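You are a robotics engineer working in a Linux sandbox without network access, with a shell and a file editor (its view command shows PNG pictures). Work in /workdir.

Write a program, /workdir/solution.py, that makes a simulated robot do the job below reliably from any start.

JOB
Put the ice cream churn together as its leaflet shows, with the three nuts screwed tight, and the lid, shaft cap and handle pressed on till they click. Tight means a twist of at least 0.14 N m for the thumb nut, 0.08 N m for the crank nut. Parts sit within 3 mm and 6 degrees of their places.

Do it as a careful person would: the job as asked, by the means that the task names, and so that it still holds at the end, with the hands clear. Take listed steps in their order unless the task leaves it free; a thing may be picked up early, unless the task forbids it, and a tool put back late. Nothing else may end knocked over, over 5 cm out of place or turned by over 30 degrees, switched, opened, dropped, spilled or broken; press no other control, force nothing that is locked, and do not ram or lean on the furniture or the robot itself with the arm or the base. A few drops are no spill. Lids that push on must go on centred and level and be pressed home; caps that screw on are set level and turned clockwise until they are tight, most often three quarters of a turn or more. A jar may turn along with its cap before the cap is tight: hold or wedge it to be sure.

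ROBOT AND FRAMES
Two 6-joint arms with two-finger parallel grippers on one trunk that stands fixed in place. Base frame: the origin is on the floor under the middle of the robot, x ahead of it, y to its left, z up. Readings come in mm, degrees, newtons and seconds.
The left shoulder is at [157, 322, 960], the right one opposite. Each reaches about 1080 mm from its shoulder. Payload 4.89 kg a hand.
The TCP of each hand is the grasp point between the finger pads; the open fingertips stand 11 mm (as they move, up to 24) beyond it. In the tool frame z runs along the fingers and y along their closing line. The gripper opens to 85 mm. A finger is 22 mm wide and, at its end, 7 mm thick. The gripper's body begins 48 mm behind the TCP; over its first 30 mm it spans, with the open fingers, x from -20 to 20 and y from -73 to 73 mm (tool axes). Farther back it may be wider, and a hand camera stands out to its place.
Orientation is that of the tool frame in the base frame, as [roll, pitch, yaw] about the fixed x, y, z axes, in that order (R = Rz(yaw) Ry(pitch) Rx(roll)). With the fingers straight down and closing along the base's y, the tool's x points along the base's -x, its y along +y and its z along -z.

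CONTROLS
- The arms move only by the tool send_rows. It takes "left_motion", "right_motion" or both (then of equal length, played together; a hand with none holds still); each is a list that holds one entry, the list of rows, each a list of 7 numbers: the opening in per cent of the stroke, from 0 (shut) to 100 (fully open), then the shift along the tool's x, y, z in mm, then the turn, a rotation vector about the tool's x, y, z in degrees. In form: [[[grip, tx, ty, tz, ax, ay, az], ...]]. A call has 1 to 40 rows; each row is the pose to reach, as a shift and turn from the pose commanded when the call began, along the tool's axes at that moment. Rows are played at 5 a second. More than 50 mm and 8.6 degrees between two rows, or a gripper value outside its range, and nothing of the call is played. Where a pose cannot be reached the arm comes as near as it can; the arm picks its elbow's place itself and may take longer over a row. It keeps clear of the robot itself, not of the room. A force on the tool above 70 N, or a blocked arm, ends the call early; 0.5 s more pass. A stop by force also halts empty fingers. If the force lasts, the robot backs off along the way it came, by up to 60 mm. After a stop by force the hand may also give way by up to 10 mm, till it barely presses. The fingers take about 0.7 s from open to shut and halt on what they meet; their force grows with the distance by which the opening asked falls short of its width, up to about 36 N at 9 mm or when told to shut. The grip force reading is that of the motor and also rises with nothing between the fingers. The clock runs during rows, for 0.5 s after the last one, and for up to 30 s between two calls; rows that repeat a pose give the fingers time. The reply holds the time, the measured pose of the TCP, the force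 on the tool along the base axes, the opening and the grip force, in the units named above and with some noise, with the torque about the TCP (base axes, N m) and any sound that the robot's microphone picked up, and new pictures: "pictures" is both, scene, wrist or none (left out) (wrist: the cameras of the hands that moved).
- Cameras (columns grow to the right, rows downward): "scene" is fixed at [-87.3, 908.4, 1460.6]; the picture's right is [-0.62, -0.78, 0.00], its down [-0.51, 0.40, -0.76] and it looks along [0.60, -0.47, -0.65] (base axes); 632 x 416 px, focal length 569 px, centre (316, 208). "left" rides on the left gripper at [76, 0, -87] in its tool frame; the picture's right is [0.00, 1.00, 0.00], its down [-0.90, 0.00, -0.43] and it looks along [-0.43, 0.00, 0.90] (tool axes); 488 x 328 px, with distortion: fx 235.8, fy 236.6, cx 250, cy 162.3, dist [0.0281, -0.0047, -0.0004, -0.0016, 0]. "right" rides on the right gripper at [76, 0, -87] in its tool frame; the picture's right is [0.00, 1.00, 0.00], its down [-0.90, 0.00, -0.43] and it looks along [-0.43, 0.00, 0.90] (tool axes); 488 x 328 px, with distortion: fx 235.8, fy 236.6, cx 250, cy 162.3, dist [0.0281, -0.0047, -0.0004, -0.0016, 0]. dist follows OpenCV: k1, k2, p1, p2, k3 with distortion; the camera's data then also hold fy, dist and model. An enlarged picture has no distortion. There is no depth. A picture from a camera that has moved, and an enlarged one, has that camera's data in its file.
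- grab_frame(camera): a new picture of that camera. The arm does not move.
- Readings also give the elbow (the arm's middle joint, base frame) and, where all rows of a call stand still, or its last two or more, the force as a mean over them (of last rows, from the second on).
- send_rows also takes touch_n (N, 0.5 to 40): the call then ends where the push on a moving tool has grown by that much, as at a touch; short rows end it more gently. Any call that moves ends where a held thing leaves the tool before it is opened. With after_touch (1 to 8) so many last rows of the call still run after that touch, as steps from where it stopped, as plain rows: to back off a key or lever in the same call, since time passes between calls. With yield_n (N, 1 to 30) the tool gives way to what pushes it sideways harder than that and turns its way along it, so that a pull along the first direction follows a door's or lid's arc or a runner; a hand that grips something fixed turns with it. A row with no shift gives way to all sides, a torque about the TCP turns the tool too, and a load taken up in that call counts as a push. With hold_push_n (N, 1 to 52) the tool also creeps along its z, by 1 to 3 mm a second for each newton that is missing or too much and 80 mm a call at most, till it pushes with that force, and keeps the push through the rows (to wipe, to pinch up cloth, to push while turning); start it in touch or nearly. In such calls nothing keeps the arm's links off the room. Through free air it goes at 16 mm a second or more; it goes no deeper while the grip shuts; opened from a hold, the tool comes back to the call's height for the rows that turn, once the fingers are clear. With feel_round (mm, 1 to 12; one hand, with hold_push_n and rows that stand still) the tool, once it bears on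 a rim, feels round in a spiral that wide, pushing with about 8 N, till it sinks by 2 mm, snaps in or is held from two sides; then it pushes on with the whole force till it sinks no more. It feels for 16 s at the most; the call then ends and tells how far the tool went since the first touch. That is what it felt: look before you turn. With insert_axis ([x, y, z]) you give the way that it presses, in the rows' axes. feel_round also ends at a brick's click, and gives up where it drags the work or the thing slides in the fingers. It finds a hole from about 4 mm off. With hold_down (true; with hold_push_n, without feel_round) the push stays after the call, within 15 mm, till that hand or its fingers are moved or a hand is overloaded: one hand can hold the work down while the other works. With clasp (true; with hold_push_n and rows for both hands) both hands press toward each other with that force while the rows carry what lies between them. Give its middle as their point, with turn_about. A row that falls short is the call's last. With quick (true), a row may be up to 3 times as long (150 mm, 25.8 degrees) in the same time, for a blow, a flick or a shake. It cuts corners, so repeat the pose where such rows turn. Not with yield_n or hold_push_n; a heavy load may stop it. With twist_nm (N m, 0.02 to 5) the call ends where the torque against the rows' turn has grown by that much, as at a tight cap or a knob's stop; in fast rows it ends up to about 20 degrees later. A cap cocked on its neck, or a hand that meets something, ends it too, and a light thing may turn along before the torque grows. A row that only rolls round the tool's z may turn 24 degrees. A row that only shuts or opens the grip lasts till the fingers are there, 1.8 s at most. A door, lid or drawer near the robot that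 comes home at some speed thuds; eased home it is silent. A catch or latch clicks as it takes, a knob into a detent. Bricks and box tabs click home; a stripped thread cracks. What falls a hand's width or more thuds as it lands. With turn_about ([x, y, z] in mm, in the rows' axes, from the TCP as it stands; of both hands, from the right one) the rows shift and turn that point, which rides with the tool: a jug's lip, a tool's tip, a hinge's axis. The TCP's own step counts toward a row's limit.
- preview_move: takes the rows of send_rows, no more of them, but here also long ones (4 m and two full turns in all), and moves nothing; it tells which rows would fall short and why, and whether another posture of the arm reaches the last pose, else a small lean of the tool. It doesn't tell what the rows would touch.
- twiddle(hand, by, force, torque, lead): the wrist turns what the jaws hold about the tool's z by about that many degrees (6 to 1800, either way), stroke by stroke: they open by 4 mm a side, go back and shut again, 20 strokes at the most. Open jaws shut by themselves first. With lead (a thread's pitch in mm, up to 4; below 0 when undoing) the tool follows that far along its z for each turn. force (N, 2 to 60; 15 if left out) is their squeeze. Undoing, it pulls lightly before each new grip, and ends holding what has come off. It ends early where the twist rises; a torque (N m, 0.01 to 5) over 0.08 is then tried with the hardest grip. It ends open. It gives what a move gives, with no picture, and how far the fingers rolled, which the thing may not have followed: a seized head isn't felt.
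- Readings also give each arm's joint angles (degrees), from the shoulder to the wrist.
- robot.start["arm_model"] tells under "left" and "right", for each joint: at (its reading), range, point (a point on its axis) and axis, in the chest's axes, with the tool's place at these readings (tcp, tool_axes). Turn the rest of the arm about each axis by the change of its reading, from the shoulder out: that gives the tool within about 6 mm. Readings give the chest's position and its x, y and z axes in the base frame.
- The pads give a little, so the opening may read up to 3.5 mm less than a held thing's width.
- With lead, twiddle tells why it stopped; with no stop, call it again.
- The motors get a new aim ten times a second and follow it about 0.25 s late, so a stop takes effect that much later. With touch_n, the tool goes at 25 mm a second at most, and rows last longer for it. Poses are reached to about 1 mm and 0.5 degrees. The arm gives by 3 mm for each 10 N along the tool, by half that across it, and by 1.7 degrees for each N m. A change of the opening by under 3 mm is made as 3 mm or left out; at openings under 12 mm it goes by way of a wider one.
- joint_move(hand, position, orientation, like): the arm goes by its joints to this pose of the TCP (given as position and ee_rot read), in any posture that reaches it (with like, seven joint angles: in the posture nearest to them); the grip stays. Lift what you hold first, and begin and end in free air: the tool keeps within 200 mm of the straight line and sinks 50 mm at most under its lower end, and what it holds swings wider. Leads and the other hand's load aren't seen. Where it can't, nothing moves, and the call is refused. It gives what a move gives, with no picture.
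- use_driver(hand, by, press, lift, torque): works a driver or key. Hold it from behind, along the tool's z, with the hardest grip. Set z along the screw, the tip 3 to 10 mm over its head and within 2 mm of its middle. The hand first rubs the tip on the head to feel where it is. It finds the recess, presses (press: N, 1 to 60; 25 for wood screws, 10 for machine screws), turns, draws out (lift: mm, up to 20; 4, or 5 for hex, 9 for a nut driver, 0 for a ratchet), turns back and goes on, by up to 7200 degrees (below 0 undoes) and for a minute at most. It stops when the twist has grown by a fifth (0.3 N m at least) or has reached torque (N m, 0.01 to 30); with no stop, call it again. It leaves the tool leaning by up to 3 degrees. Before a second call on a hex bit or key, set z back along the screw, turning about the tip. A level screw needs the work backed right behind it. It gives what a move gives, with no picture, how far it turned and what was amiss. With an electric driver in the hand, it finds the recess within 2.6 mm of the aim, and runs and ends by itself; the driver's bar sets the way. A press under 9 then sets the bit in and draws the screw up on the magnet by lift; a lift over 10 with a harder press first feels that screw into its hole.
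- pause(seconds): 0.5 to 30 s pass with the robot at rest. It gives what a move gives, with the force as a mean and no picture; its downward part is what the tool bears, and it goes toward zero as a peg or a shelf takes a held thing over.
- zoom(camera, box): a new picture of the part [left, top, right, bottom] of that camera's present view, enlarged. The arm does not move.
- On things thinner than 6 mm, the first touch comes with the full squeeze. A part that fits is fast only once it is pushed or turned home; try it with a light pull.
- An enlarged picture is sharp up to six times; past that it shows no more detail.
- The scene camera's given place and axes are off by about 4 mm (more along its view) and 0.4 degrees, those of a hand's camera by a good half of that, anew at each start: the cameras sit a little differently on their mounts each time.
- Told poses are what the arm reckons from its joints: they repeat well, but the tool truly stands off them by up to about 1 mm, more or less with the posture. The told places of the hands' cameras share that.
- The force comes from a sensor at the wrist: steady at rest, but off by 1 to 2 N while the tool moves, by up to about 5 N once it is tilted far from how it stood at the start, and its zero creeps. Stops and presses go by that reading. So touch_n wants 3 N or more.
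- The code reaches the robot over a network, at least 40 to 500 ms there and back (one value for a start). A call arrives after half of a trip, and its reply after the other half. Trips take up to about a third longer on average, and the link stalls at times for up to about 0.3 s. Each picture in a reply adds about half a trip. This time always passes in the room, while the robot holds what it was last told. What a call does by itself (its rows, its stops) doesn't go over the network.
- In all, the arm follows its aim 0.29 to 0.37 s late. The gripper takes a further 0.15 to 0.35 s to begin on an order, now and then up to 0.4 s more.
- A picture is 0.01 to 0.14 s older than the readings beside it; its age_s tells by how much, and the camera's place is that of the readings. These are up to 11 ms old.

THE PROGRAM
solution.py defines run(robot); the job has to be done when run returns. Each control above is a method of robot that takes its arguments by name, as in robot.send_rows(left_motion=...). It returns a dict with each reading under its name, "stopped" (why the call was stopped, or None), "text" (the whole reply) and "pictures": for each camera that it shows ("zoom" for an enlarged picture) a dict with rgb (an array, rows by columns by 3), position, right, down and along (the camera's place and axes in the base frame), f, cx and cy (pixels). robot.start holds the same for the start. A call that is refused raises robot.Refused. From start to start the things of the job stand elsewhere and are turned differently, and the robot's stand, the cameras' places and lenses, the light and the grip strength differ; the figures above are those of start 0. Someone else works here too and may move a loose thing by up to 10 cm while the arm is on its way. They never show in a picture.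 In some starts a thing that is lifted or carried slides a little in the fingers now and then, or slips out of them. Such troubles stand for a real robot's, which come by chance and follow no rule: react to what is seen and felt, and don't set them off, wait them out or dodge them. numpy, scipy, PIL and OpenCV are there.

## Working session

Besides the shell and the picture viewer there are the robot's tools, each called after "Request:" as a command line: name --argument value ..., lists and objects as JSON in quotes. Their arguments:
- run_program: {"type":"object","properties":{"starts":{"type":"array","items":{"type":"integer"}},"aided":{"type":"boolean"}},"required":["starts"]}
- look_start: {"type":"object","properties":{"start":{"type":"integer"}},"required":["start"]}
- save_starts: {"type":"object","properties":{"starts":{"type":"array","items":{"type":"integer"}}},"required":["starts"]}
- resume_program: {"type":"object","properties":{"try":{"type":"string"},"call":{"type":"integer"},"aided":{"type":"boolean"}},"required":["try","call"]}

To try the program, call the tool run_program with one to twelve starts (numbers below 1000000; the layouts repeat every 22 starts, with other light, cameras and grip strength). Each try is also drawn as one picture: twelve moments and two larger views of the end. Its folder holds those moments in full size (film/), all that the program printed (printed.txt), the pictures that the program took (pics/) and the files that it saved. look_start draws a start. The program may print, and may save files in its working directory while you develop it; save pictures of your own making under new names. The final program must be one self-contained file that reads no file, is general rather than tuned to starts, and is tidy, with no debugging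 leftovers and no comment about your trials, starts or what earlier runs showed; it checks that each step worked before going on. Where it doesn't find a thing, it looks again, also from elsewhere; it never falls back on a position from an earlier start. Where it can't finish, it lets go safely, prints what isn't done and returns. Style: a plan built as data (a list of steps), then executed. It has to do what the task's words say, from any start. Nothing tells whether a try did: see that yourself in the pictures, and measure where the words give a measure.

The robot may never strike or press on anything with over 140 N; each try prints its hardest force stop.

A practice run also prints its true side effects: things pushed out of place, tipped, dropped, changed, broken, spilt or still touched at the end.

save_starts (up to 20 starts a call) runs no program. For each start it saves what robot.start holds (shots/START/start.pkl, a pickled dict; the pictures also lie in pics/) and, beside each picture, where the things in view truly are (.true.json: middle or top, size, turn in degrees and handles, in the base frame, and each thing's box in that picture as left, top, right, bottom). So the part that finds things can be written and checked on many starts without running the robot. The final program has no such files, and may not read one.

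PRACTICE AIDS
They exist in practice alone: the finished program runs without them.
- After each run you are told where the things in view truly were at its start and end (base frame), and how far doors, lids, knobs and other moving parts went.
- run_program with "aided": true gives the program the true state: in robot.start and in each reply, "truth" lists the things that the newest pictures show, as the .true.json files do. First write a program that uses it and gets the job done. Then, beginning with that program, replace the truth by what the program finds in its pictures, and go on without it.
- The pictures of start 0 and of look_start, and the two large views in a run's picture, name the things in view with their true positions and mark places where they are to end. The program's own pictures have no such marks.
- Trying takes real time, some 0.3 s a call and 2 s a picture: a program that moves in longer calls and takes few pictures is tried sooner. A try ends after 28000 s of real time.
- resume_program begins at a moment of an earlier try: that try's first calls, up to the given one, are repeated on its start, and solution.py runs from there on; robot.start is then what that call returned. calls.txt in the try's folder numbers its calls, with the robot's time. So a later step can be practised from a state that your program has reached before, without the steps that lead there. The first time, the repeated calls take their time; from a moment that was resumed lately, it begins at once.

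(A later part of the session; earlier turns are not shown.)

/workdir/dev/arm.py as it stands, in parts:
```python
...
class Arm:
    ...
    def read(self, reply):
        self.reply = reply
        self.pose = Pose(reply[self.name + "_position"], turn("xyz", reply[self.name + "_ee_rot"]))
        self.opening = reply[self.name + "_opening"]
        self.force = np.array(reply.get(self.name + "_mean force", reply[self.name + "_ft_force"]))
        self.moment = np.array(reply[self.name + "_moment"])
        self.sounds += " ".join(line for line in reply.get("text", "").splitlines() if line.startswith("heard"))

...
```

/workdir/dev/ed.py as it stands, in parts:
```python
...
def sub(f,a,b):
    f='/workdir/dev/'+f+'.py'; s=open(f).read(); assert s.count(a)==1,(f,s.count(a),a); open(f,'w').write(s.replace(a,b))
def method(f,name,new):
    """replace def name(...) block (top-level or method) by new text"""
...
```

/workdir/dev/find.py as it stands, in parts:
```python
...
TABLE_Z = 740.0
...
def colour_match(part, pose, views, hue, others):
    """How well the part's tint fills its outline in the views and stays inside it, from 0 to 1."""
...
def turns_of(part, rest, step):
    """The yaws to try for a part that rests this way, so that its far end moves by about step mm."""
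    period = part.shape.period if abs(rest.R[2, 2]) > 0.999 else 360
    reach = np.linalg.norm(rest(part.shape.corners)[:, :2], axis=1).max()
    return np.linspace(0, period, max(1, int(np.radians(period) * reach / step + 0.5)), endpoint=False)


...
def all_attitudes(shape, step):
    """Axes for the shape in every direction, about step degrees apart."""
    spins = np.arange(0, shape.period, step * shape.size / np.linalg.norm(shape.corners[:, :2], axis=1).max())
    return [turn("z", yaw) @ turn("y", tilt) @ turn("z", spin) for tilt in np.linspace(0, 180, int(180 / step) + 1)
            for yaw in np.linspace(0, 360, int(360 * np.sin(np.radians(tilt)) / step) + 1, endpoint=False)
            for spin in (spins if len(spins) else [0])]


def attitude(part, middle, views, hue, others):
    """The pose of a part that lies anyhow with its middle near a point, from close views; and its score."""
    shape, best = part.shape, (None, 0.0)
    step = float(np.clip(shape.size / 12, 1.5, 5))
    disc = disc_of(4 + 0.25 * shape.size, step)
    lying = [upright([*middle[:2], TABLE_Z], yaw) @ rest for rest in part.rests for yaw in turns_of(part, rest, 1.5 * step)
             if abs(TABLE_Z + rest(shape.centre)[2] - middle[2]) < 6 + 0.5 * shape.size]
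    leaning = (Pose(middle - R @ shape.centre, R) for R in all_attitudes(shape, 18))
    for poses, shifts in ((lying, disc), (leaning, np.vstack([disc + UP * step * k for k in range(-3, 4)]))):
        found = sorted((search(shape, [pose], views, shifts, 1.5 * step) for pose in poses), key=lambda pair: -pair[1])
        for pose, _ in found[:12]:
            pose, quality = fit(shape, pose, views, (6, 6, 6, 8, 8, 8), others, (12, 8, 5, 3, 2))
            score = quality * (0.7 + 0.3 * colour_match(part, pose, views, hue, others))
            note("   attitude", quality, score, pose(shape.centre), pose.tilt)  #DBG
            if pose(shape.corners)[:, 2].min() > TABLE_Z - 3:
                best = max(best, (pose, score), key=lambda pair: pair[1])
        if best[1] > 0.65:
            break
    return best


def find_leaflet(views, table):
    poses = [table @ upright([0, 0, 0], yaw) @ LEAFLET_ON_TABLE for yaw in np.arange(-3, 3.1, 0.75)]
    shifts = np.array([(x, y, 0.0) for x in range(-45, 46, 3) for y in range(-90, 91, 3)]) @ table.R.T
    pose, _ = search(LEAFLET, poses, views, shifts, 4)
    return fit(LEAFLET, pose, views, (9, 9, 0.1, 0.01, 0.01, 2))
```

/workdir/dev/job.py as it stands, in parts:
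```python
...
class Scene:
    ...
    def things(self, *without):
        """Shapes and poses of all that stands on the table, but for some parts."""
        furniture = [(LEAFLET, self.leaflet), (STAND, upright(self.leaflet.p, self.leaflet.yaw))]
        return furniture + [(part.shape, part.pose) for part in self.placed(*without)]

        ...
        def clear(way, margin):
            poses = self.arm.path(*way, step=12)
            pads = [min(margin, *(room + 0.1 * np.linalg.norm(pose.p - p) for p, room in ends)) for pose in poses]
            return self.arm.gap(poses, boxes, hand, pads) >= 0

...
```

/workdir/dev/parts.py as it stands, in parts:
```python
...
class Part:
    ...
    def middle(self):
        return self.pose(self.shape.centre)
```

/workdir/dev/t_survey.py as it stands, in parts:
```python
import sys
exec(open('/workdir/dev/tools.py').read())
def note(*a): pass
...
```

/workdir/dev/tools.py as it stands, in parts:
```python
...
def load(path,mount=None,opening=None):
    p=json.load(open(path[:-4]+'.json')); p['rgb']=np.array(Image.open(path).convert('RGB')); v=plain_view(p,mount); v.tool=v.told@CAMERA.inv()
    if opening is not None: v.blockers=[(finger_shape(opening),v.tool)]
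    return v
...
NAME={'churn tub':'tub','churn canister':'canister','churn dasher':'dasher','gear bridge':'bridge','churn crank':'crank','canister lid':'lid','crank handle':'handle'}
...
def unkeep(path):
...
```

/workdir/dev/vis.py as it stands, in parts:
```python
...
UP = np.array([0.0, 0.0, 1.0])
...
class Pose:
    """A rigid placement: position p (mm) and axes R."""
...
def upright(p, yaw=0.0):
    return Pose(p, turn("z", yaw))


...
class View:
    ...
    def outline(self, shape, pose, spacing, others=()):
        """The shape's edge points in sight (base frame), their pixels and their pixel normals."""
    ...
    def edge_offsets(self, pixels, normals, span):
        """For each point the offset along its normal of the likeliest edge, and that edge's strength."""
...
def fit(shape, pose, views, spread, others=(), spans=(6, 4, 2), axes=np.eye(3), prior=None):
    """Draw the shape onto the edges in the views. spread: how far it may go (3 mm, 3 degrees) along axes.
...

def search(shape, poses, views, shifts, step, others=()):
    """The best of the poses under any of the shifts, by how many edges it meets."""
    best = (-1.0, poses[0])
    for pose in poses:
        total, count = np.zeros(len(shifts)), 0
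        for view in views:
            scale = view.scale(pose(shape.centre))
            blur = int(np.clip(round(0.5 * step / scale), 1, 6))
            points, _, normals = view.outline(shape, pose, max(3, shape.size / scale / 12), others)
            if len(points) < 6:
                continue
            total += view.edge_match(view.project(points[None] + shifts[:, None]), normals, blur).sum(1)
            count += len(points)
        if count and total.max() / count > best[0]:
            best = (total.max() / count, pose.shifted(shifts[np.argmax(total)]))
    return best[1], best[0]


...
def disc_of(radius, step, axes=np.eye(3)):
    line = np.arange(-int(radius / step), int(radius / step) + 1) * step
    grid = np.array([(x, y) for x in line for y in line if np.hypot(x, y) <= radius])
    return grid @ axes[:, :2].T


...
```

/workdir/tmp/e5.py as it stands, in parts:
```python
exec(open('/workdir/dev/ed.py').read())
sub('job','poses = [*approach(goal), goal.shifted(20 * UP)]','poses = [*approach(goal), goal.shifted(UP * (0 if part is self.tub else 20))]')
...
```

View /workdir/tmp/a.png

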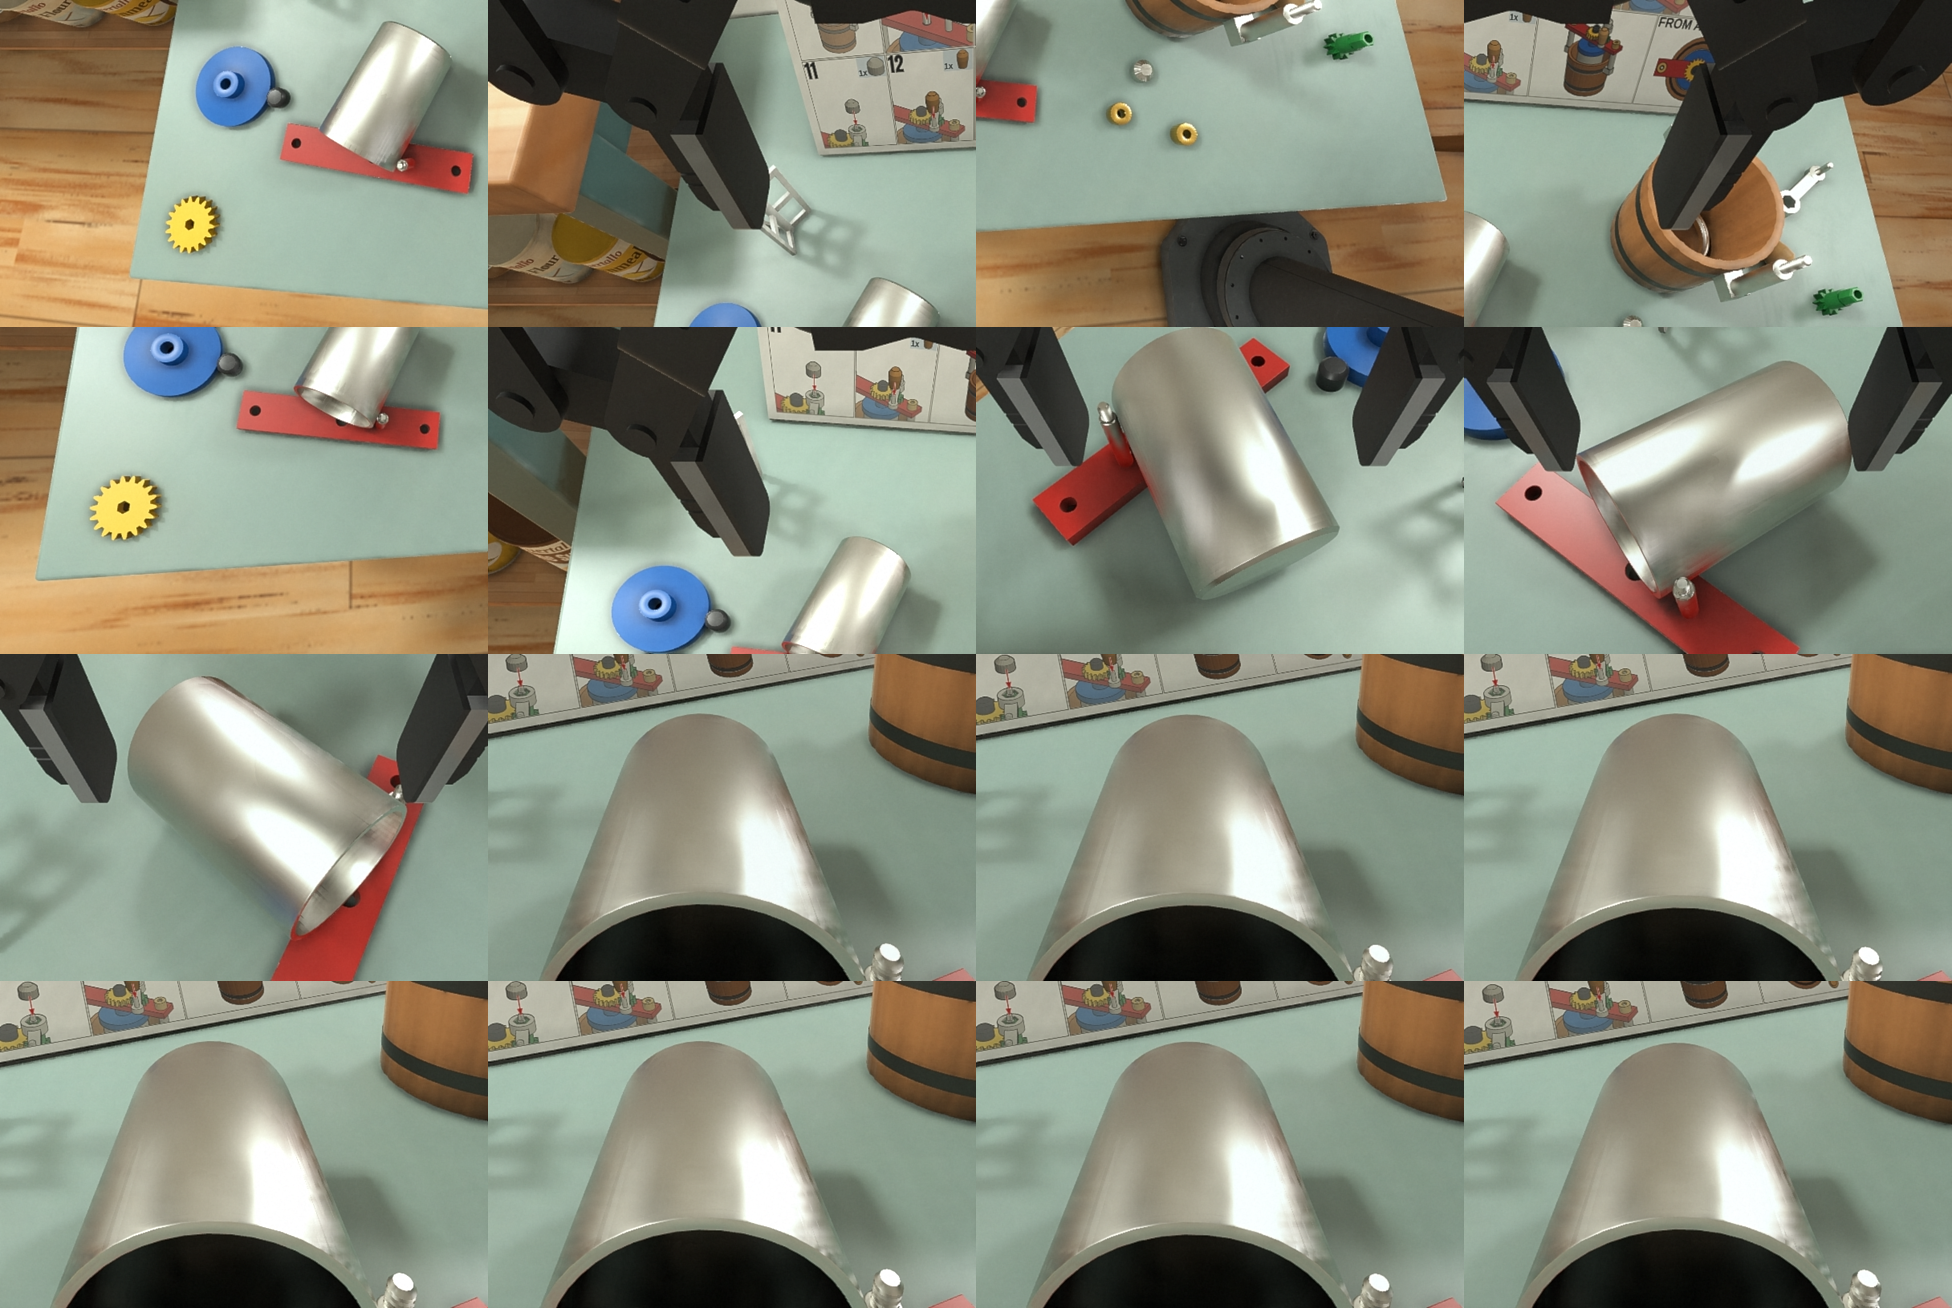

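```bash
cd /workdir; cat > tmp/q.py <<'E'
exec(open('/workdir/dev/tools.py').read())
for f in sorted(glob.glob('/workdir/runs/*/keep_*close.pkl')):
    d=pickle.load(open(f,'rb'))
    n=d['name']; kind=n.replace('first ','').replace('second ','')
    ts=[t for t in d['truth'] or [] if NAME.get(t['name'],t['name'])==kind]
    print(f[14:],n,len(d['views']),d['middle'].round(),[(t['centre'],t['yaw'],t['tilt']) for t in ts])
E
python3 tmp/q.py; python3 - <<'E'
import pickle
d=pickle.load(open('/workdir/runs/022_start12/keep_0145_close.pkl','rb')); print(d['truth'][:3])
E
grep -h DROP runs/022_*/moves.txt
```

```text
018_start0/keep_0541_close.pkl handle 3 [622.  32. 752.] [([621.0, 318.0, 900.0], 89.0, 82)]
018_start0/keep_0562_close.pkl handle 3 [712.  34. 752.] [([621.0, 318.0, 900.0], 89.0, 82)]
018_start0/keep_0568_close.pkl handle 3 [720. 172. 758.] [([621.0, 318.0, 900.0], 89.0, 82)]
018_start0/keep_0584_close.pkl handle 3 [624. 320. 902.] [([621.0, 318.0, 900.0], 89.0, 82)]
018_start0/keep_0606_close.pkl handle 3 [614.  31. 752.] [([621.0, 318.0, 900.0], 89.0, 82)]
018_start0/keep_0612_close.pkl handle 3 [325. 369. 753.] [([621.0, 318.0, 900.0], 89.0, 82)]
018_start0/keep_0633_close.pkl handle 3 [711.  34. 752.] [([621.0, 318.0, 900.0], 89.0, 82)]
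018_start0/keep_0639_close.pkl handle 3 [727. 165. 753.] [([621.0, 318.0, 900.0], 89.0, 82)]
018_start0/keep_0655_close.pkl handle 3 [625. 320. 902.] [([621.0, 318.0, 900.0], 89.0, 82)]
018_start0/keep_0677_close.pkl handle 3 [325.  71. 752.] [([621.0, 318.0, 900.0], 89.0, 82)]
018_start0/keep_0683_close.pkl handle 3 [324. 347. 753.] [([621.0, 318.0, 900.0], 89.0, 82)]
018_start0/keep_0704_close.pkl handle 3 [664.  33. 752.] [([621.0, 318.0, 900.0], 89.0, 82)]
018_start0/keep_0710_close.pkl handle 3 [726. 166. 753.] [([621.0, 318.0, 900.0], 89.0, 82)]
018_start0/keep_0726_close.pkl handle 3 [625. 320. 902.] [([621.0, 318.0, 900.0], 89.0, 82)]
018_start0/keep_0748_close.pkl handle 3 [325.  71. 752.] [([621.0, 318.0, 900.0], 89.0, 82)]
018_start0/keep_0754_close.pkl handle 3 [651.  32. 752.] [([621.0, 318.0, 900.0], 89.0, 82)]
018_start0/keep_0775_close.pkl handle 3 [727. 166. 753.] [([621.0, 318.0, 900.0], 89.0, 82)]
018_start0/keep_0781_close.pkl handle 3 [712.  35. 752.] [([621.0, 318.0, 900.0], 89.0, 82)]
018_start0/keep_0797_close.pkl handle 3 [625. 320. 902.] [([621.0, 318.0, 900.0], 89.0, 82)]
018_start0/keep_0834_close.pkl handle 3 [711.  35. 753.] [([621.0, 318.0, 900.0], 89.0, 82)]
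018_start0/keep_0840_close.pkl handle 3 [640.  32. 752.] [([621.0, 318.0, 900.0], 89.0, 82)]
018_start0/keep_0856_close.pkl handle 3 [624. 320. 902.] [([621.0, 318.0, 900.0], 89.0, 82)]
018_start0/keep_0878_close.pkl handle 3 [642.  31. 752.] [([621.0, 318.0, 900.0], 89.0, 82)]
018_start0/keep_0899_close.pkl handle 3 [711.  35. 753.] [([621.0, 318.0, 900.0], 89.0, 82)]
018_start0/keep_0905_close.pkl handle 3 [720. 172. 758.] [([621.0, 318.0, 900.0], 89.0, 82)]
018_start0/keep_0921_close.pkl handle 3 [625. 320. 902.] [([621.0, 318.0, 900.0], 89.0, 82)]
018_start2/keep_0057_close.pkl canister 0 [1008.  -80.  776.] [([967.0, -11.0, 794.0], 55.0, 0)]
018_start2/keep_0073_close.pkl canister 3 [ 740. -130.  846.] [([967.0, -11.0, 794.0], 55.0, 0)]
018_start2/keep_0079_close.pkl canister 3 [ 669. -195.  842.] [([967.0, -11.0, 794.0], 55.0, 0)]
018_start2/keep_0085_close.pkl canister 3 [793. -82. 834.] [([967.0, -11.0, 794.0], 55.0, 0)]
018_start2/keep_0115_close.pkl canister 0 [991. -57. 776.] [([967.0, -11.0, 794.0], 55.0, 0)]
018_start2/keep_0131_close.pkl canister 3 [ 740. -130.  846.] [([967.0, -11.0, 794.0], 55.0, 0)]
018_start2/keep_0137_close.pkl canister 3 [ 669. -195.  842.] [([967.0, -11.0, 794.0], 55.0, 0)]
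018_start2/keep_0143_close.pkl canister 3 [793. -82. 834.] [([967.0, -11.0, 794.0], 55.0, 0)]
018_start2/keep_0173_close.pkl canister 0 [969. -12. 793.] [([967.0, -11.0, 794.0], 55.0, 0)]
018_start2/keep_0179_close.pkl canister 3 [ 285. -273.  776.] [([967.0, -11.0, 794.0], 55.0, 0)]
018_start2/keep_0195_close.pkl canister 3 [ 740. -130.  846.] [([967.0, -11.0, 794.0], 55.0, 0)]
018_start2/keep_0201_close.pkl canister 3 [ 669. -195.  846.] [([967.0, -11.0, 794.0], 55.0, 0)]
018_start2/keep_0207_close.pkl canister 3 [792. -81. 834.] [([967.0, -11.0, 794.0], 55.0, 0)]
018_start2/keep_0222_close.pkl canister 0 [1010.  -79.  776.] [([967.0, -11.0, 794.0], 55.0, 0)]
018_start2/keep_0237_close.pkl canister 0 [1008.  -79.  776.] [([967.0, -11.0, 794.0], 55.0, 0)]
018_start2/keep_0253_close.pkl canister 3 [ 740. -130.  846.] [([967.0, -11.0, 794.0], 55.0, 0)]
018_start2/keep_0259_close.pkl canister 3 [ 669. -195.  842.] [([967.0, -11.0, 794.0], 55.0, 0)]
018_start2/keep_0265_close.pkl canister 3 [793. -81. 834.] [([967.0, -11.0, 794.0], 55.0, 0)]
018_start2/keep_0295_close.pkl canister 0 [971. -14. 793.] [([967.0, -11.0, 794.0], 55.0, 0)]
018_start2/keep_0301_close.pkl canister 3 [ 287. -272.  776.] [([967.0, -11.0, 794.0], 55.0, 0)]
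018_start2/keep_0317_close.pkl canister 3 [ 739. -130.  846.] [([967.0, -11.0, 794.0], 55.0, 0)]
018_start2/keep_0323_close.pkl canister 3 [ 669. -195.  842.] [([967.0, -11.0, 794.0], 55.0, 0)]
018_start2/keep_0329_close.pkl canister 3 [792. -81. 834.] [([967.0, -11.0, 794.0], 55.0, 0)]
018_start2/keep_0344_close.pkl canister 0 [1008.  -80.  775.] [([967.0, -11.0, 794.0], 55.0, 0)]
018_start2/keep_0359_close.pkl canister 0 [995. -60. 776.] [([967.0, -11.0, 794.0], 55.0, 0)]
018_start2/keep_0375_close.pkl canister 3 [ 740. -130.  846.] [([967.0, -11.0, 794.0], 55.0, 0)]
018_start2/keep_0381_close.pkl canister 3 [ 669. -195.  842.] [([967.0, -11.0, 794.0], 55.0, 0)]
018_start2/keep_0387_close.pkl canister 3 [793. -81. 834.] [([967.0, -11.0, 794.0], 55.0, 0)]
018_start2/keep_0417_close.pkl canister 0 [969. -12. 793.] [([967.0, -11.0, 794.0], 55.0, 0)]
018_start2/keep_0433_close.pkl canister 3 [ 740. -130.  846.] [([967.0, -11.0, 794.0], 55.0, 0)]
018_start2/keep_0439_close.pkl canister 3 [ 669. -195.  842.] [([967.0, -11.0, 794.0], 55.0, 0)]
018_start2/keep_0445_close.pkl canister 3 [793. -82. 834.] [([967.0, -11.0, 794.0], 55.0, 0)]
018_start2/keep_0481_close.pkl canister 0 [994. -30. 794.] [([967.0, -11.0, 794.0], 55.0, 0)]
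018_start2/keep_0497_close.pkl canister 3 [ 740. -130.  846.] [([967.0, -11.0, 794.0], 55.0, 0)]
018_start2/keep_0503_close.pkl canister 3 [ 669. -195.  842.] [([967.0, -11.0, 794.0], 55.0, 0)]
018_start2/keep_0509_close.pkl canister 3 [793. -82. 834.] [([967.0, -11.0, 794.0], 55.0, 0)]
018_start2/keep_0524_close.pkl canister 0 [1001.  -79.  775.] [([967.0, -11.0, 794.0], 55.0, 0)]
020_start37/keep_0469_close.pkl crank nut 3 [701.  96. 748.] [([699.0, 94.0, 748.0], 40.0, 0)]
020_start44/keep_0047_close.pkl canister 3 [636. 574. 793.] [([636.0, 575.0, 794.0], 6.0, 0)]
020_start46/keep_0184_close.pkl first thumb nut 3 [635. 163. 747.] [([634.0, 163.0, 747.0], -125.0, 0), ([804.0, 262.0, 747.0], 112.0, 0)]
022_start0/keep_0055_close.pkl canister 3 [712. 358. 775.] [([594.0, 279.0, 861.0], -6.0, 71)]
022_start0/keep_0061_close.pkl canister 3 [701. 684. 793.] [([594.0, 279.0, 861.0], -6.0, 71)]
022_start0/keep_0092_close.pkl canister 3 [590. 268. 846.] [([594.0, 279.0, 861.0], -6.0, 71)]
022_start0/keep_0169_close.pkl dasher 3 [608. 537. 814.] [([607.0, 529.0, 814.0], -8.0, 0)]
022_start0/keep_0235_close.pkl lid 3 [447. 613. 754.] [([447.0, 613.0, 757.0], 83.0, 8)]
022_start0/keep_0301_close.pkl bridge 3 [430. 438. 770.] [([430.0, 438.0, 770.0], -105.0, 0)]
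022_start0/keep_0360_close.pkl first thumb nut 3 [580. 417. 747.] [([675.0, 739.0, 747.0], 8.0, 0), ([581.0, 416.0, 747.0], 116.0, 0)]
022_start0/keep_0456_close.pkl second thumb nut 3 [694. 237. 866.] [([593.0, 148.0, 7.0], 94.0, 0), ([628.0, 354.0, 902.0], 103.0, 0)]
022_start0/keep_0462_close.pkl second thumb nut 3 [733. 321. 874.] [([593.0, 148.0, 7.0], 94.0, 0), ([628.0, 354.0, 902.0], 103.0, 0)]
022_start0/keep_0468_close.pkl second thumb nut 3 [710. 270. 846.] [([593.0, 148.0, 7.0], 94.0, 0), ([628.0, 354.0, 902.0], 103.0, 0)]
022_start0/keep_0524_close.pkl second thumb nut 3 [694. 238. 866.] [([593.0, 148.0, 7.0], 94.0, 0), ([628.0, 354.0, 902.0], 103.0, 0)]
022_start0/keep_0530_close.pkl second thumb nut 3 [709. 270. 850.] [([593.0, 148.0, 7.0], 94.0, 0), ([628.0, 354.0, 902.0], 103.0, 0)]
022_start0/keep_0536_close.pkl second thumb nut 3 [733. 321. 874.] [([593.0, 148.0, 7.0], 94.0, 0), ([628.0, 354.0, 902.0], 103.0, 0)]
022_start0/keep_0592_close.pkl second thumb nut 3 [694. 238. 866.] [([593.0, 148.0, 7.0], 94.0, 0), ([628.0, 354.0, 902.0], 103.0, 0)]
022_start0/keep_0598_close.pkl second thumb nut 3 [709. 270. 850.] [([593.0, 148.0, 7.0], 94.0, 0), ([628.0, 354.0, 902.0], 103.0, 0)]
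022_start0/keep_0604_close.pkl second thumb nut 3 [733. 321. 874.] [([593.0, 148.0, 7.0], 94.0, 0), ([628.0, 354.0, 902.0], 103.0, 0)]
022_start0/keep_0660_close.pkl second thumb nut 3 [694. 237. 866.] [([593.0, 148.0, 7.0], 94.0, 0), ([628.0, 354.0, 902.0], 103.0, 0)]
022_start0/keep_0666_close.pkl second thumb nut 3 [709. 270. 850.] [([593.0, 148.0, 7.0], 94.0, 0), ([628.0, 354.0, 902.0], 103.0, 0)]
022_start0/keep_0672_close.pkl second thumb nut 3 [733. 321. 874.] [([593.0, 148.0, 7.0], 94.0, 0), ([628.0, 354.0, 902.0], 103.0, 0)]
022_start0/keep_0728_close.pkl second thumb nut 3 [694. 238. 866.] [([593.0, 148.0, 7.0], 94.0, 0), ([628.0, 354.0, 902.0], 103.0, 0)]
022_start0/keep_0734_close.pkl second thumb nut 3 [733. 321. 874.] [([593.0, 148.0, 7.0], 94.0, 0), ([628.0, 354.0, 902.0], 103.0, 0)]
022_start0/keep_0740_close.pkl second thumb nut 3 [709. 270. 850.] [([593.0, 148.0, 7.0], 94.0, 0), ([628.0, 354.0, 902.0], 103.0, 0)]
022_start0/keep_0796_close.pkl second thumb nut 3 [694. 237. 862.] [([593.0, 148.0, 7.0], 94.0, 0), ([628.0, 354.0, 902.0], 103.0, 0)]
022_start0/keep_0802_close.pkl second thumb nut 3 [709. 270. 850.] [([593.0, 148.0, 7.0], 94.0, 0), ([628.0, 354.0, 902.0], 103.0, 0)]
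022_start0/keep_0808_close.pkl second thumb nut 3 [733. 321. 874.] [([593.0, 148.0, 7.0], 94.0, 0), ([628.0, 354.0, 902.0], 103.0, 0)]
022_start0/keep_0864_close.pkl second thumb nut 3 [694. 238. 866.] [([593.0, 148.0, 7.0], 94.0, 0), ([628.0, 354.0, 902.0], 103.0, 0)]
022_start0/keep_0870_close.pkl second thumb nut 3 [710. 270. 846.] [([593.0, 148.0, 7.0], 94.0, 0), ([628.0, 354.0, 902.0], 103.0, 0)]
022_start0/keep_0876_close.pkl second thumb nut 3 [733. 321. 874.] [([593.0, 148.0, 7.0], 94.0, 0), ([628.0, 354.0, 902.0], 103.0, 0)]
022_start12/keep_0055_close.pkl canister 3 [950. 224. 775.] [([949.0, 225.0, 776.0], 112.0, 90)]
022_start12/keep_0145_close.pkl dasher 3 [726. 213. 757.] [([705.0, 271.0, 765.0], 21.0, 90)]
022_start12/keep_0171_close.pkl dasher 3 [726. 213. 757.] [([705.0, 271.0, 765.0], 21.0, 90)]
022_start12/keep_0197_close.pkl dasher 3 [728. 214. 757.] [([705.0, 271.0, 765.0], 21.0, 90)]
022_start12/keep_0223_close.pkl dasher 3 [725. 213. 758.] [([705.0, 271.0, 765.0], 21.0, 90)]
022_start12/keep_0249_close.pkl dasher 3 [727. 214. 758.] [([705.0, 271.0, 765.0], 21.0, 90)]
022_start12/keep_0275_close.pkl dasher 3 [727. 214. 758.] [([705.0, 271.0, 765.0], 21.0, 90)]
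022_start12/keep_0301_close.pkl dasher 3 [726. 213. 758.] [([705.0, 271.0, 765.0], 21.0, 90)]
022_start16/keep_0055_close.pkl canister 3 [570. 596. 794.] [([571.0, 596.0, 794.0], -169.0, 0)]
022_start16/keep_0119_close.pkl dasher 3 [646. 696. 757.] [([677.0, 644.0, 765.0], -150.0, 90)]
022_start16/keep_0145_close.pkl dasher 3 [676. 644. 757.] [([677.0, 644.0, 765.0], -150.0, 90)]
022_start16/keep_0236_close.pkl lid 3 [492. 605. 750.] [([493.0, 606.0, 752.0], -86.0, 176)]
022_start3/keep_0055_close.pkl canister 3 [609. 155. 776.] [([609.0, 153.0, 776.0], 31.0, 90)]
022_start3/keep_0132_close.pkl dasher 3 [787.  48. 759.] [([793.0, 46.0, 754.0], -4.0, 90)]
022_start3/keep_0355_close.pkl lid 3 [764. 133. 751.] [([765.0, 132.0, 751.0], -60.0, 0)]
022_start3/keep_0417_close.pkl bridge 3 [572. -91. 769.] [([572.0, -91.0, 770.0], 147.0, 0)]
022_start3/keep_0466_close.pkl bridge 3 [643. 113. 771.] [([644.0, 112.0, 770.0], 152.0, 0)]
022_start3/keep_0545_close.pkl first thumb nut 3 [447.  35. 747.] [([851.0, 313.0, 747.0], -151.0, 0), ([448.0, 35.0, 747.0], 171.0, 0)]
022_start3/keep_0597_close.pkl second thumb nut 3 [824. 359. 747.] [([825.0, 358.0, 747.0], -150.0, 0), ([720.0, -3.0, 902.0], 173.0, 0)]
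022_start3/keep_0651_close.pkl second thumb nut 3 [758. -78. 886.] [([293.0, 642.0, 10.0], -120.0, 90), ([720.0, -3.0, 902.0], 173.0, 0)]
022_start3/keep_0657_close.pkl second thumb nut 3 [741. -67. 898.] [([293.0, 642.0, 10.0], -120.0, 90), ([720.0, -3.0, 902.0], 173.0, 0)]
022_start3/keep_0663_close.pkl second thumb nut 3 [725. -56. 910.] [([293.0, 642.0, 10.0], -120.0, 90), ([720.0, -3.0, 902.0], 173.0, 0)]
022_start3/keep_0719_close.pkl second thumb nut 3 [758. -78. 886.] [([293.0, 642.0, 10.0], -120.0, 90), ([720.0, -3.0, 902.0], 173.0, 0)]
022_start3/keep_0725_close.pkl second thumb nut 3 [ 644. -117.  870.] [([293.0, 642.0, 10.0], -120.0, 90), ([720.0, -3.0, 902.0], 173.0, 0)]
022_start3/keep_0731_close.pkl second thumb nut 3 [741. -67. 898.] [([293.0, 642.0, 10.0], -120.0, 90), ([720.0, -3.0, 902.0], 173.0, 0)]
022_start3/keep_0787_close.pkl second thumb nut 3 [758. -78. 886.] [([293.0, 642.0, 10.0], -120.0, 90), ([720.0, -3.0, 902.0], 173.0, 0)]
022_start3/keep_0793_close.pkl second thumb nut 3 [ 648. -116.  870.] [([293.0, 642.0, 10.0], -120.0, 90), ([720.0, -3.0, 902.0], 173.0, 0)]
022_start3/keep_0799_close.pkl second thumb nut 3 [759. -94. 846.] [([293.0, 642.0, 10.0], -120.0, 90), ([720.0, -3.0, 902.0], 173.0, 0)]
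022_start3/keep_0855_close.pkl second thumb nut 3 [758. -78. 886.] [([293.0, 642.0, 10.0], -120.0, 90), ([720.0, -3.0, 902.0], 173.0, 0)]
022_start3/keep_0861_close.pkl second thumb nut 3 [741. -67. 898.] [([293.0, 642.0, 10.0], -120.0, 90), ([720.0, -3.0, 902.0], 173.0, 0)]
022_start3/keep_0867_close.pkl second thumb nut 3 [725. -56. 910.] [([293.0, 642.0, 10.0], -120.0, 90), ([720.0, -3.0, 902.0], 173.0, 0)]
022_start3/keep_0923_close.pkl second thumb nut 3 [758. -78. 886.] [([293.0, 642.0, 10.0], -120.0, 90), ([720.0, -3.0, 902.0], 173.0, 0)]
022_start3/keep_0929_close.pkl second thumb nut 3 [ 648. -116.  870.] [([293.0, 642.0, 10.0], -120.0, 90), ([720.0, -3.0, 902.0], 173.0, 0)]
022_start3/keep_0935_close.pkl second thumb nut 3 [741. -67. 898.] [([293.0, 642.0, 10.0], -120.0, 90), ([720.0, -3.0, 902.0], 173.0, 0)]
022_start3/keep_0991_close.pkl second thumb nut 3 [758. -78. 886.] [([293.0, 642.0, 10.0], -120.0, 90), ([720.0, -3.0, 902.0], 173.0, 0)]
022_start3/keep_0997_close.pkl second thumb nut 3 [741. -67. 898.] [([293.0, 642.0, 10.0], -120.0, 90), ([720.0, -3.0, 902.0], 173.0, 0)]
022_start3/keep_1003_close.pkl second thumb nut 3 [ 644. -117.  870.] [([293.0, 642.0, 10.0], -120.0, 90), ([720.0, -3.0, 902.0], 173.0, 0)]
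022_start3/keep_1059_close.pkl second thumb nut 3 [ 648. -116.  870.] [([293.0, 642.0, 10.0], -120.0, 90), ([720.0, -3.0, 902.0], 173.0, 0)]
022_start3/keep_1065_close.pkl second thumb nut 3 [758. -78. 886.] [([293.0, 642.0, 10.0], -120.0, 90), ([720.0, -3.0, 902.0], 173.0, 0)]
022_start3/keep_1071_close.pkl second thumb nut 3 [759. -94. 846.] [([293.0, 642.0, 10.0], -120.0, 90), ([720.0, -3.0, 902.0], 173.0, 0)]
[{'name': 'churn tub', 'centre': [724.0, 82.0, 820.0], 'size': [168.0, 126.0, 160.0], 'yaw': -138.0, 'tilt': 0, 'foot_top_z': [740.0, 900.0]}, {'name': 'churn canister', 'centre': [723.0, 81.0, 806.0], 'size': [72.0, 72.0, 108.0], 'yaw': 177.0, 'tilt': 0, 'foot_top_z': [752.0, 860.0]}, {'name': 'churn dasher', 'centre': [705.0, 271.0, 765.0], 'size': [57.0, 50.0, 149.0], 'yaw': 21.0, 'tilt': 90, 'foot_top_z': [740.0, 790.0]}]
>> DROP canister [ 46.5   -6.   179.97]
>> DROP dasher [233.29  93.56 134.13]
>> DROP lid [338.04 283.58 165.56]
>> DROP bridge [ 67.8  218.4  124.84]
>> DROP first thumb nut [113.63  67.73 174.06]
>> DROP second thumb nut [-91.89   3.27 174.01]
>> DROP canister [157.13 -64.41  63.9 ]
>> DROP dasher [ 72.88  80.86 134.19]
>> DROP canister [ 96.08  58.61 180.02]
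>> DROP dasher [ -9.91   0.23 180.12]
>> DROP lid [ 94.72  45.91 179.28]
>> DROP canister [  9.53  75.58 114.08]
>> DROP dasher [164.08 -17.07 134.3 ]
>> DROP lid [129.38 133.67 165.11]
>> DROP bridge [  8.13   8.36 179.  ]
>> DROP first thumb nut [-160.19   97.46   75.36]
>> DROP second thumb nut [200.45 355.45  69.18]
```

```bash
cd /workdir; cat dev/ed.py; cat > tmp/e.py <<'E'
exec(open('/workdir/dev/ed.py').read())
sub('find','''    for poses, shifts in ((lying, disc), (leaning, np.vstack([disc + UP * step * k for k in range(-3, 4)]))):''',
'''    wide = disc_of(4 + 0.9 * shape.size, step)
    for poses, shifts in ((lying, wide), (leaning, np.vstack([disc + UP * step * k for k in range(-3, 4)]))):''')
E
python3 tmp/e.py
cat > tmp/q.py <<'E'
exec(open('/workdir/dev/tools.py').read())
L=[]
def note(*a): L.append(a)
for f in ['022_start12/keep_0055','022_start3/keep_0055','022_start0/keep_0092','022_start16/keep_0055','022_start12/keep_0145','022_start16/keep_0119','022_start3/keep_0132','022_start16/keep_0236','022_start0/keep_0235']:
    s,vs,d=unkeep(f+'_close.pkl'); part=s.parts[d['name']]; L.clear(); t=time.time()
    pose,sc=attitude(part,d['middle'],vs,s.hue,s.things(part))
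    print(f,d['name'],round(sc,2),pose(part.shape.centre),pose.R[:,2],round(time.time()-t),'s')
    seen=[]
    for a in sorted(L,key=lambda a:-a[2]): 
        k=(round(a[1],2),round(a[2],2),round(a[4]))
        if k not in seen: seen.append(k)
    print('    ',[tuple(map(float,k)) for k in seen[:7]])
E
python3 tmp/q.py
```

```text
import re
def sub(f,a,b):
    f='/workdir/dev/'+f+'.py'; s=open(f).read(); assert s.count(a)==1,(f,s.count(a),a); open(f,'w').write(s.replace(a,b))
def method(f,name,new):
    """replace def name(...) block (top-level or method) by new text"""
    f='/workdir/dev/'+f+'.py'; s=open(f).read()
    m=list(re.finditer(r'^( *)def '+name+r'\(',s,re.M)); assert len(m)==1,(name,len(m)); m=m[0]; ind=len(m.group(1))
    lines=s[m.start():].splitlines(True); n=1
    while n<len(lines) and (not lines[n].strip() or len(lines[n])-len(lines[n].lstrip())>ind): n+=1
    while not lines[n-1].strip(): n-=1
    open(f,'w').write(s[:m.start()]+new.lstrip('\n')+''.join(lines[n:]))
022_start12/keep_0055 canister 0.75 [948.76 224.7  775.23] [0.93 0.37 0.  ] 4 s
     [(0.77, 0.75, 90.0), (0.77, 0.74, 90.0), (0.75, 0.72, 90.0), (0.7, 0.68, 90.0), (0.68, 0.66, 90.0), (0.67, 0.65, 90.0), (0.66, 0.63, 90.0)]
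022_start3/keep_0055 canister 0.66 [608.95 153.88 776.23] [-0.52  0.85  0.  ] 4 s
     [(0.66, 0.66, 90.0), (0.65, 0.65, 90.0), (0.64, 0.64, 90.0), (0.22, 0.21, 89.0), (0.22, 0.2, 91.0), (0.17, 0.15, 92.0), (0.17, 0.15, 90.0)]
022_start0/keep_0092 canister 0.86 [593.84 279.68 861.1 ] [-0.33 -0.89  0.32] 5 s
     [(0.86, 0.86, 71.0), (0.84, 0.84, 109.0), (0.36, 0.33, 124.0), (0.31, 0.29, 91.0), (0.26, 0.24, 126.0), (0.26, 0.24, 90.0), (0.28, 0.24, 73.0)]
022_start16/keep_0055 canister 0.7 [570.46 595.78 793.81] [-0.  0.  1.] 3 s
     [(0.77, 0.7, 0.0), (0.7, 0.63, 180.0), (0.2, 0.14, 89.0), (0.19, 0.14, 92.0), (0.19, 0.14, 88.0), (0.19, 0.13, 90.0), (0.18, 0.13, 87.0)]
022_start12/keep_0145 dasher 0.75 [704.07 270.19 757.8 ] [-0.36  0.93 -0.  ] 12 s
     [(0.75, 0.75, 90.0), (0.66, 0.65, 90.0), (0.45, 0.44, 89.0), (0.38, 0.36, 91.0), (0.35, 0.32, 89.0), (0.36, 0.32, 89.0), (0.32, 0.28, 88.0)]
022_start16/keep_0119 dasher 0.74 [675.34 643.46 757.76] [ 0.5  -0.87 -0.  ] 11 s
     [(0.74, 0.74, 90.0), (0.67, 0.67, 90.0), (0.61, 0.61, 89.0), (0.42, 0.41, 91.0), (0.39, 0.39, 90.0), (0.35, 0.34, 90.0), (0.35, 0.33, 91.0)]
022_start3/keep_0132 dasher 0.72 [786.44  47.43 758.04] [-0.06 -1.   -0.  ] 14 s
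     [(0.72, 0.72, 90.0), (0.69, 0.69, 90.0), (0.68, 0.68, 90.0), (0.41, 0.4, 89.0), (0.4, 0.39, 90.0), (0.33, 0.29, 91.0), (0.31, 0.26, 91.0)]
022_start16/keep_0236 lid 0.84 [491.94 605.33 752.04] [-0.05  0.04 -1.  ] 1 s
     [(0.84, 0.84, 176.0), (0.33, 0.3, 3.0)]
022_start0/keep_0235 lid 0.82 [446.55 613.44 756.86] [-0.13  0.04  0.99] 1 s
     [(0.87, 0.82, 8.0), (0.43, 0.4, 177.0)]
```

```bash
cd /workdir; cat > tmp/e.py <<'E'
exec(open('/workdir/dev/ed.py').read())
sub('vis','''def search(shape, poses''','''def preference(shape, a, b, views, others):
    """Above 0 if, of the edges that tell two poses apart, the pictures confirm those of a rather than those of b."""
    total, count = 0.0, 20
    for view in views:
        outlines = [view.outline(shape, pose, 3, others)[1:] for pose in (a, b)]
        for sign, (pixels, normals), (rival, _) in zip((1, -1), outlines, outlines[::-1]):
            own = np.linalg.norm(pixels[:, None] - rival, axis=2).min(1, initial=np.inf) > 2.6
            if own.any():
                offsets, strength = view.edge_offsets(pixels[own], normals[own], 2)
                total, count = total + sign * (strength * (np.abs(offsets) < 1.3) - 0.4).sum(), count + own.sum()
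    return total / count


def search(shape, poses''')
method('find','attitude','''
def attitude(part, middle, views, hue, others):
    """The pose of a part that lies anyhow with its middle near a point, from close views; and its score."""
    shape, fits = part.shape, [(None, 0.0)]
    step = float(np.clip(shape.size / 12, 1.5, 5))
    flat, disc = disc_of(4 + 0.9 * shape.size, step), disc_of(4 + 0.25 * shape.size, step)
    lying = [upright([*middle[:2], TABLE_Z], yaw) @ rest for rest in part.rests for yaw in turns_of(part, rest, 1.5 * step)
             if abs(TABLE_Z + rest(shape.centre)[2] - middle[2]) < 6 + 0.5 * shape.size]
    leaning = (Pose(middle - R @ shape.centre, R) for R in all_attitudes(shape, 18))
    for poses, shifts in ((lying, flat), (leaning, np.vstack([disc + UP * step * k for k in range(-3, 4)]))):
        found = sorted((search(shape, [pose], views, shifts, 1.5 * step) for pose in poses), key=lambda pair: -pair[1])
        for pose, _ in found[:12]:
            pose, quality = fit(shape, pose, views, (6, 6, 6, 8, 8, 8), others, (12, 8, 5, 3, 2))
            if pose(shape.corners)[:, 2].min() > TABLE_Z - 3:
                fits.append((pose, quality * (0.7 + 0.3 * colour_match(part, pose, views, hue, others))))
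        fits.sort(key=lambda pair: -pair[1])
        if fits[0][1] > 0.62:
            break
    best, score = fits[0]
    for rival, rival_score in fits[1:6]:
        if rival_score > 0.8 * score and rival.R[:, 2] @ best.R[:, 2] < 0.8:
            note("   rival", score, best.R[:, 2], rival_score, rival.R[:, 2], preference(shape, rival, best, views, others))  #DBG
            best = rival if preference(shape, rival, best, views, others) > 0 else best
    return best, score
''')
E
python3 tmp/e.py
cat > tmp/q.py <<'E'
exec(open('/workdir/dev/tools.py').read())
for f in ['022_start12/keep_0055','022_start3/keep_0055','022_start0/keep_0092','022_start16/keep_0055','020_start44/keep_0047','022_start12/keep_0145','022_start16/keep_0119','022_start3/keep_0132','018_start0/keep_0584','020_start37/keep_0469','020_start46/keep_0184','022_start0/keep_0360']:
    s,vs,d=unkeep(f+'_close.pkl'); part=s.parts[d['name']]; t=time.time()
    pose,sc=attitude(part,d['middle'],vs,s.hue,s.things(part))
    print(f,d['name'],round(sc,2),pose(part.shape.centre),pose.R[:,2],round(time.time()-t),'s')
E
python3 tmp/q.py
```

```text
>>    rival 0.75 [0.93 0.37 0.  ] 0.68 [-0.93 -0.37 -0.  ] -0.26
>>    rival 0.75 [0.93 0.37 0.  ] 0.66 [-0.93 -0.37 -0.  ] -0.24
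022_start12/keep_0055 canister 0.75 [948.76 224.7  775.23] [0.93 0.37 0.  ] 4 s
>>    rival 0.66 [-0.52  0.85  0.  ] 0.65 [ 0.52 -0.85  0.  ] -0.32
>>    rival 0.66 [-0.52  0.85  0.  ] 0.65 [ 0.52 -0.85  0.  ] -0.31
>>    rival 0.66 [-0.52  0.85  0.  ] 0.64 [ 0.52 -0.86  0.  ] -0.30
022_start3/keep_0055 canister 0.66 [608.95 153.88 776.23] [-0.52  0.85  0.  ] 4 s
>>    rival 0.86 [-0.33 -0.89  0.32] 0.84 [ 0.33  0.89 -0.32] -0.51
022_start0/keep_0092 canister 0.86 [593.84 279.68 861.1 ] [-0.33 -0.89  0.32] 5 s
>>    rival 0.70 [-0.  0.  1.] 0.63 [ 0. -0. -1.] -0.50
022_start16/keep_0055 canister 0.7 [570.46 595.78 793.81] [-0.  0.  1.] 3 s
>>    rival 0.69 [0. 0. 1.] 0.64 [-0. -0. -1.] -0.47
020_start44/keep_0047 canister 0.69 [635.72 573.67 793.64] [0. 0. 1.] 4 s
>>    rival 0.75 [-0.36  0.93 -0.  ] 0.65 [ 0.36 -0.93  0.  ] -0.39
>>    rival 0.75 [-0.36  0.93 -0.  ] 0.65 [ 0.36 -0.93  0.01] -0.39
022_start12/keep_0145 dasher 0.75 [704.07 270.19 757.8 ] [-0.36  0.93 -0.  ] 13 s
>>    rival 0.74 [ 0.5  -0.87 -0.  ] 0.67 [-0.49  0.87 -0.  ] -0.29
>>    rival 0.74 [ 0.5  -0.87 -0.  ] 0.67 [-0.49  0.87 -0.  ] -0.29
022_start16/keep_0119 dasher 0.74 [675.34 643.46 757.76] [ 0.5  -0.87 -0.  ] 14 s
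>>    rival 0.72 [-0.06 -1.   -0.  ] 0.69 [ 0.06  1.   -0.01] -0.36
>>    rival 0.72 [-0.06 -1.   -0.  ] 0.68 [ 0.06  1.   -0.01] -0.36
022_start3/keep_0132 dasher 0.72 [786.44  47.43 758.04] [-0.06 -1.   -0.  ] 15 s
018_start0/keep_0584 handle 0.63 [620.78 318.67 900.74] [0.99 0.08 0.15] 9 s
020_start37/keep_0469 crank nut 0.56 [700.75  95.4  748.5 ] [ 0.   -0.01  1.  ] 8 s
020_start46/keep_0184 first thumb nut 0.69 [634.59 162.18 747.28] [ 0.01 -0.01  1.  ] 2 s
022_start0/keep_0360 first thumb nut 0.81 [580.32 416.31 747.74] [-0.    0.01  1.  ] 3 s
```

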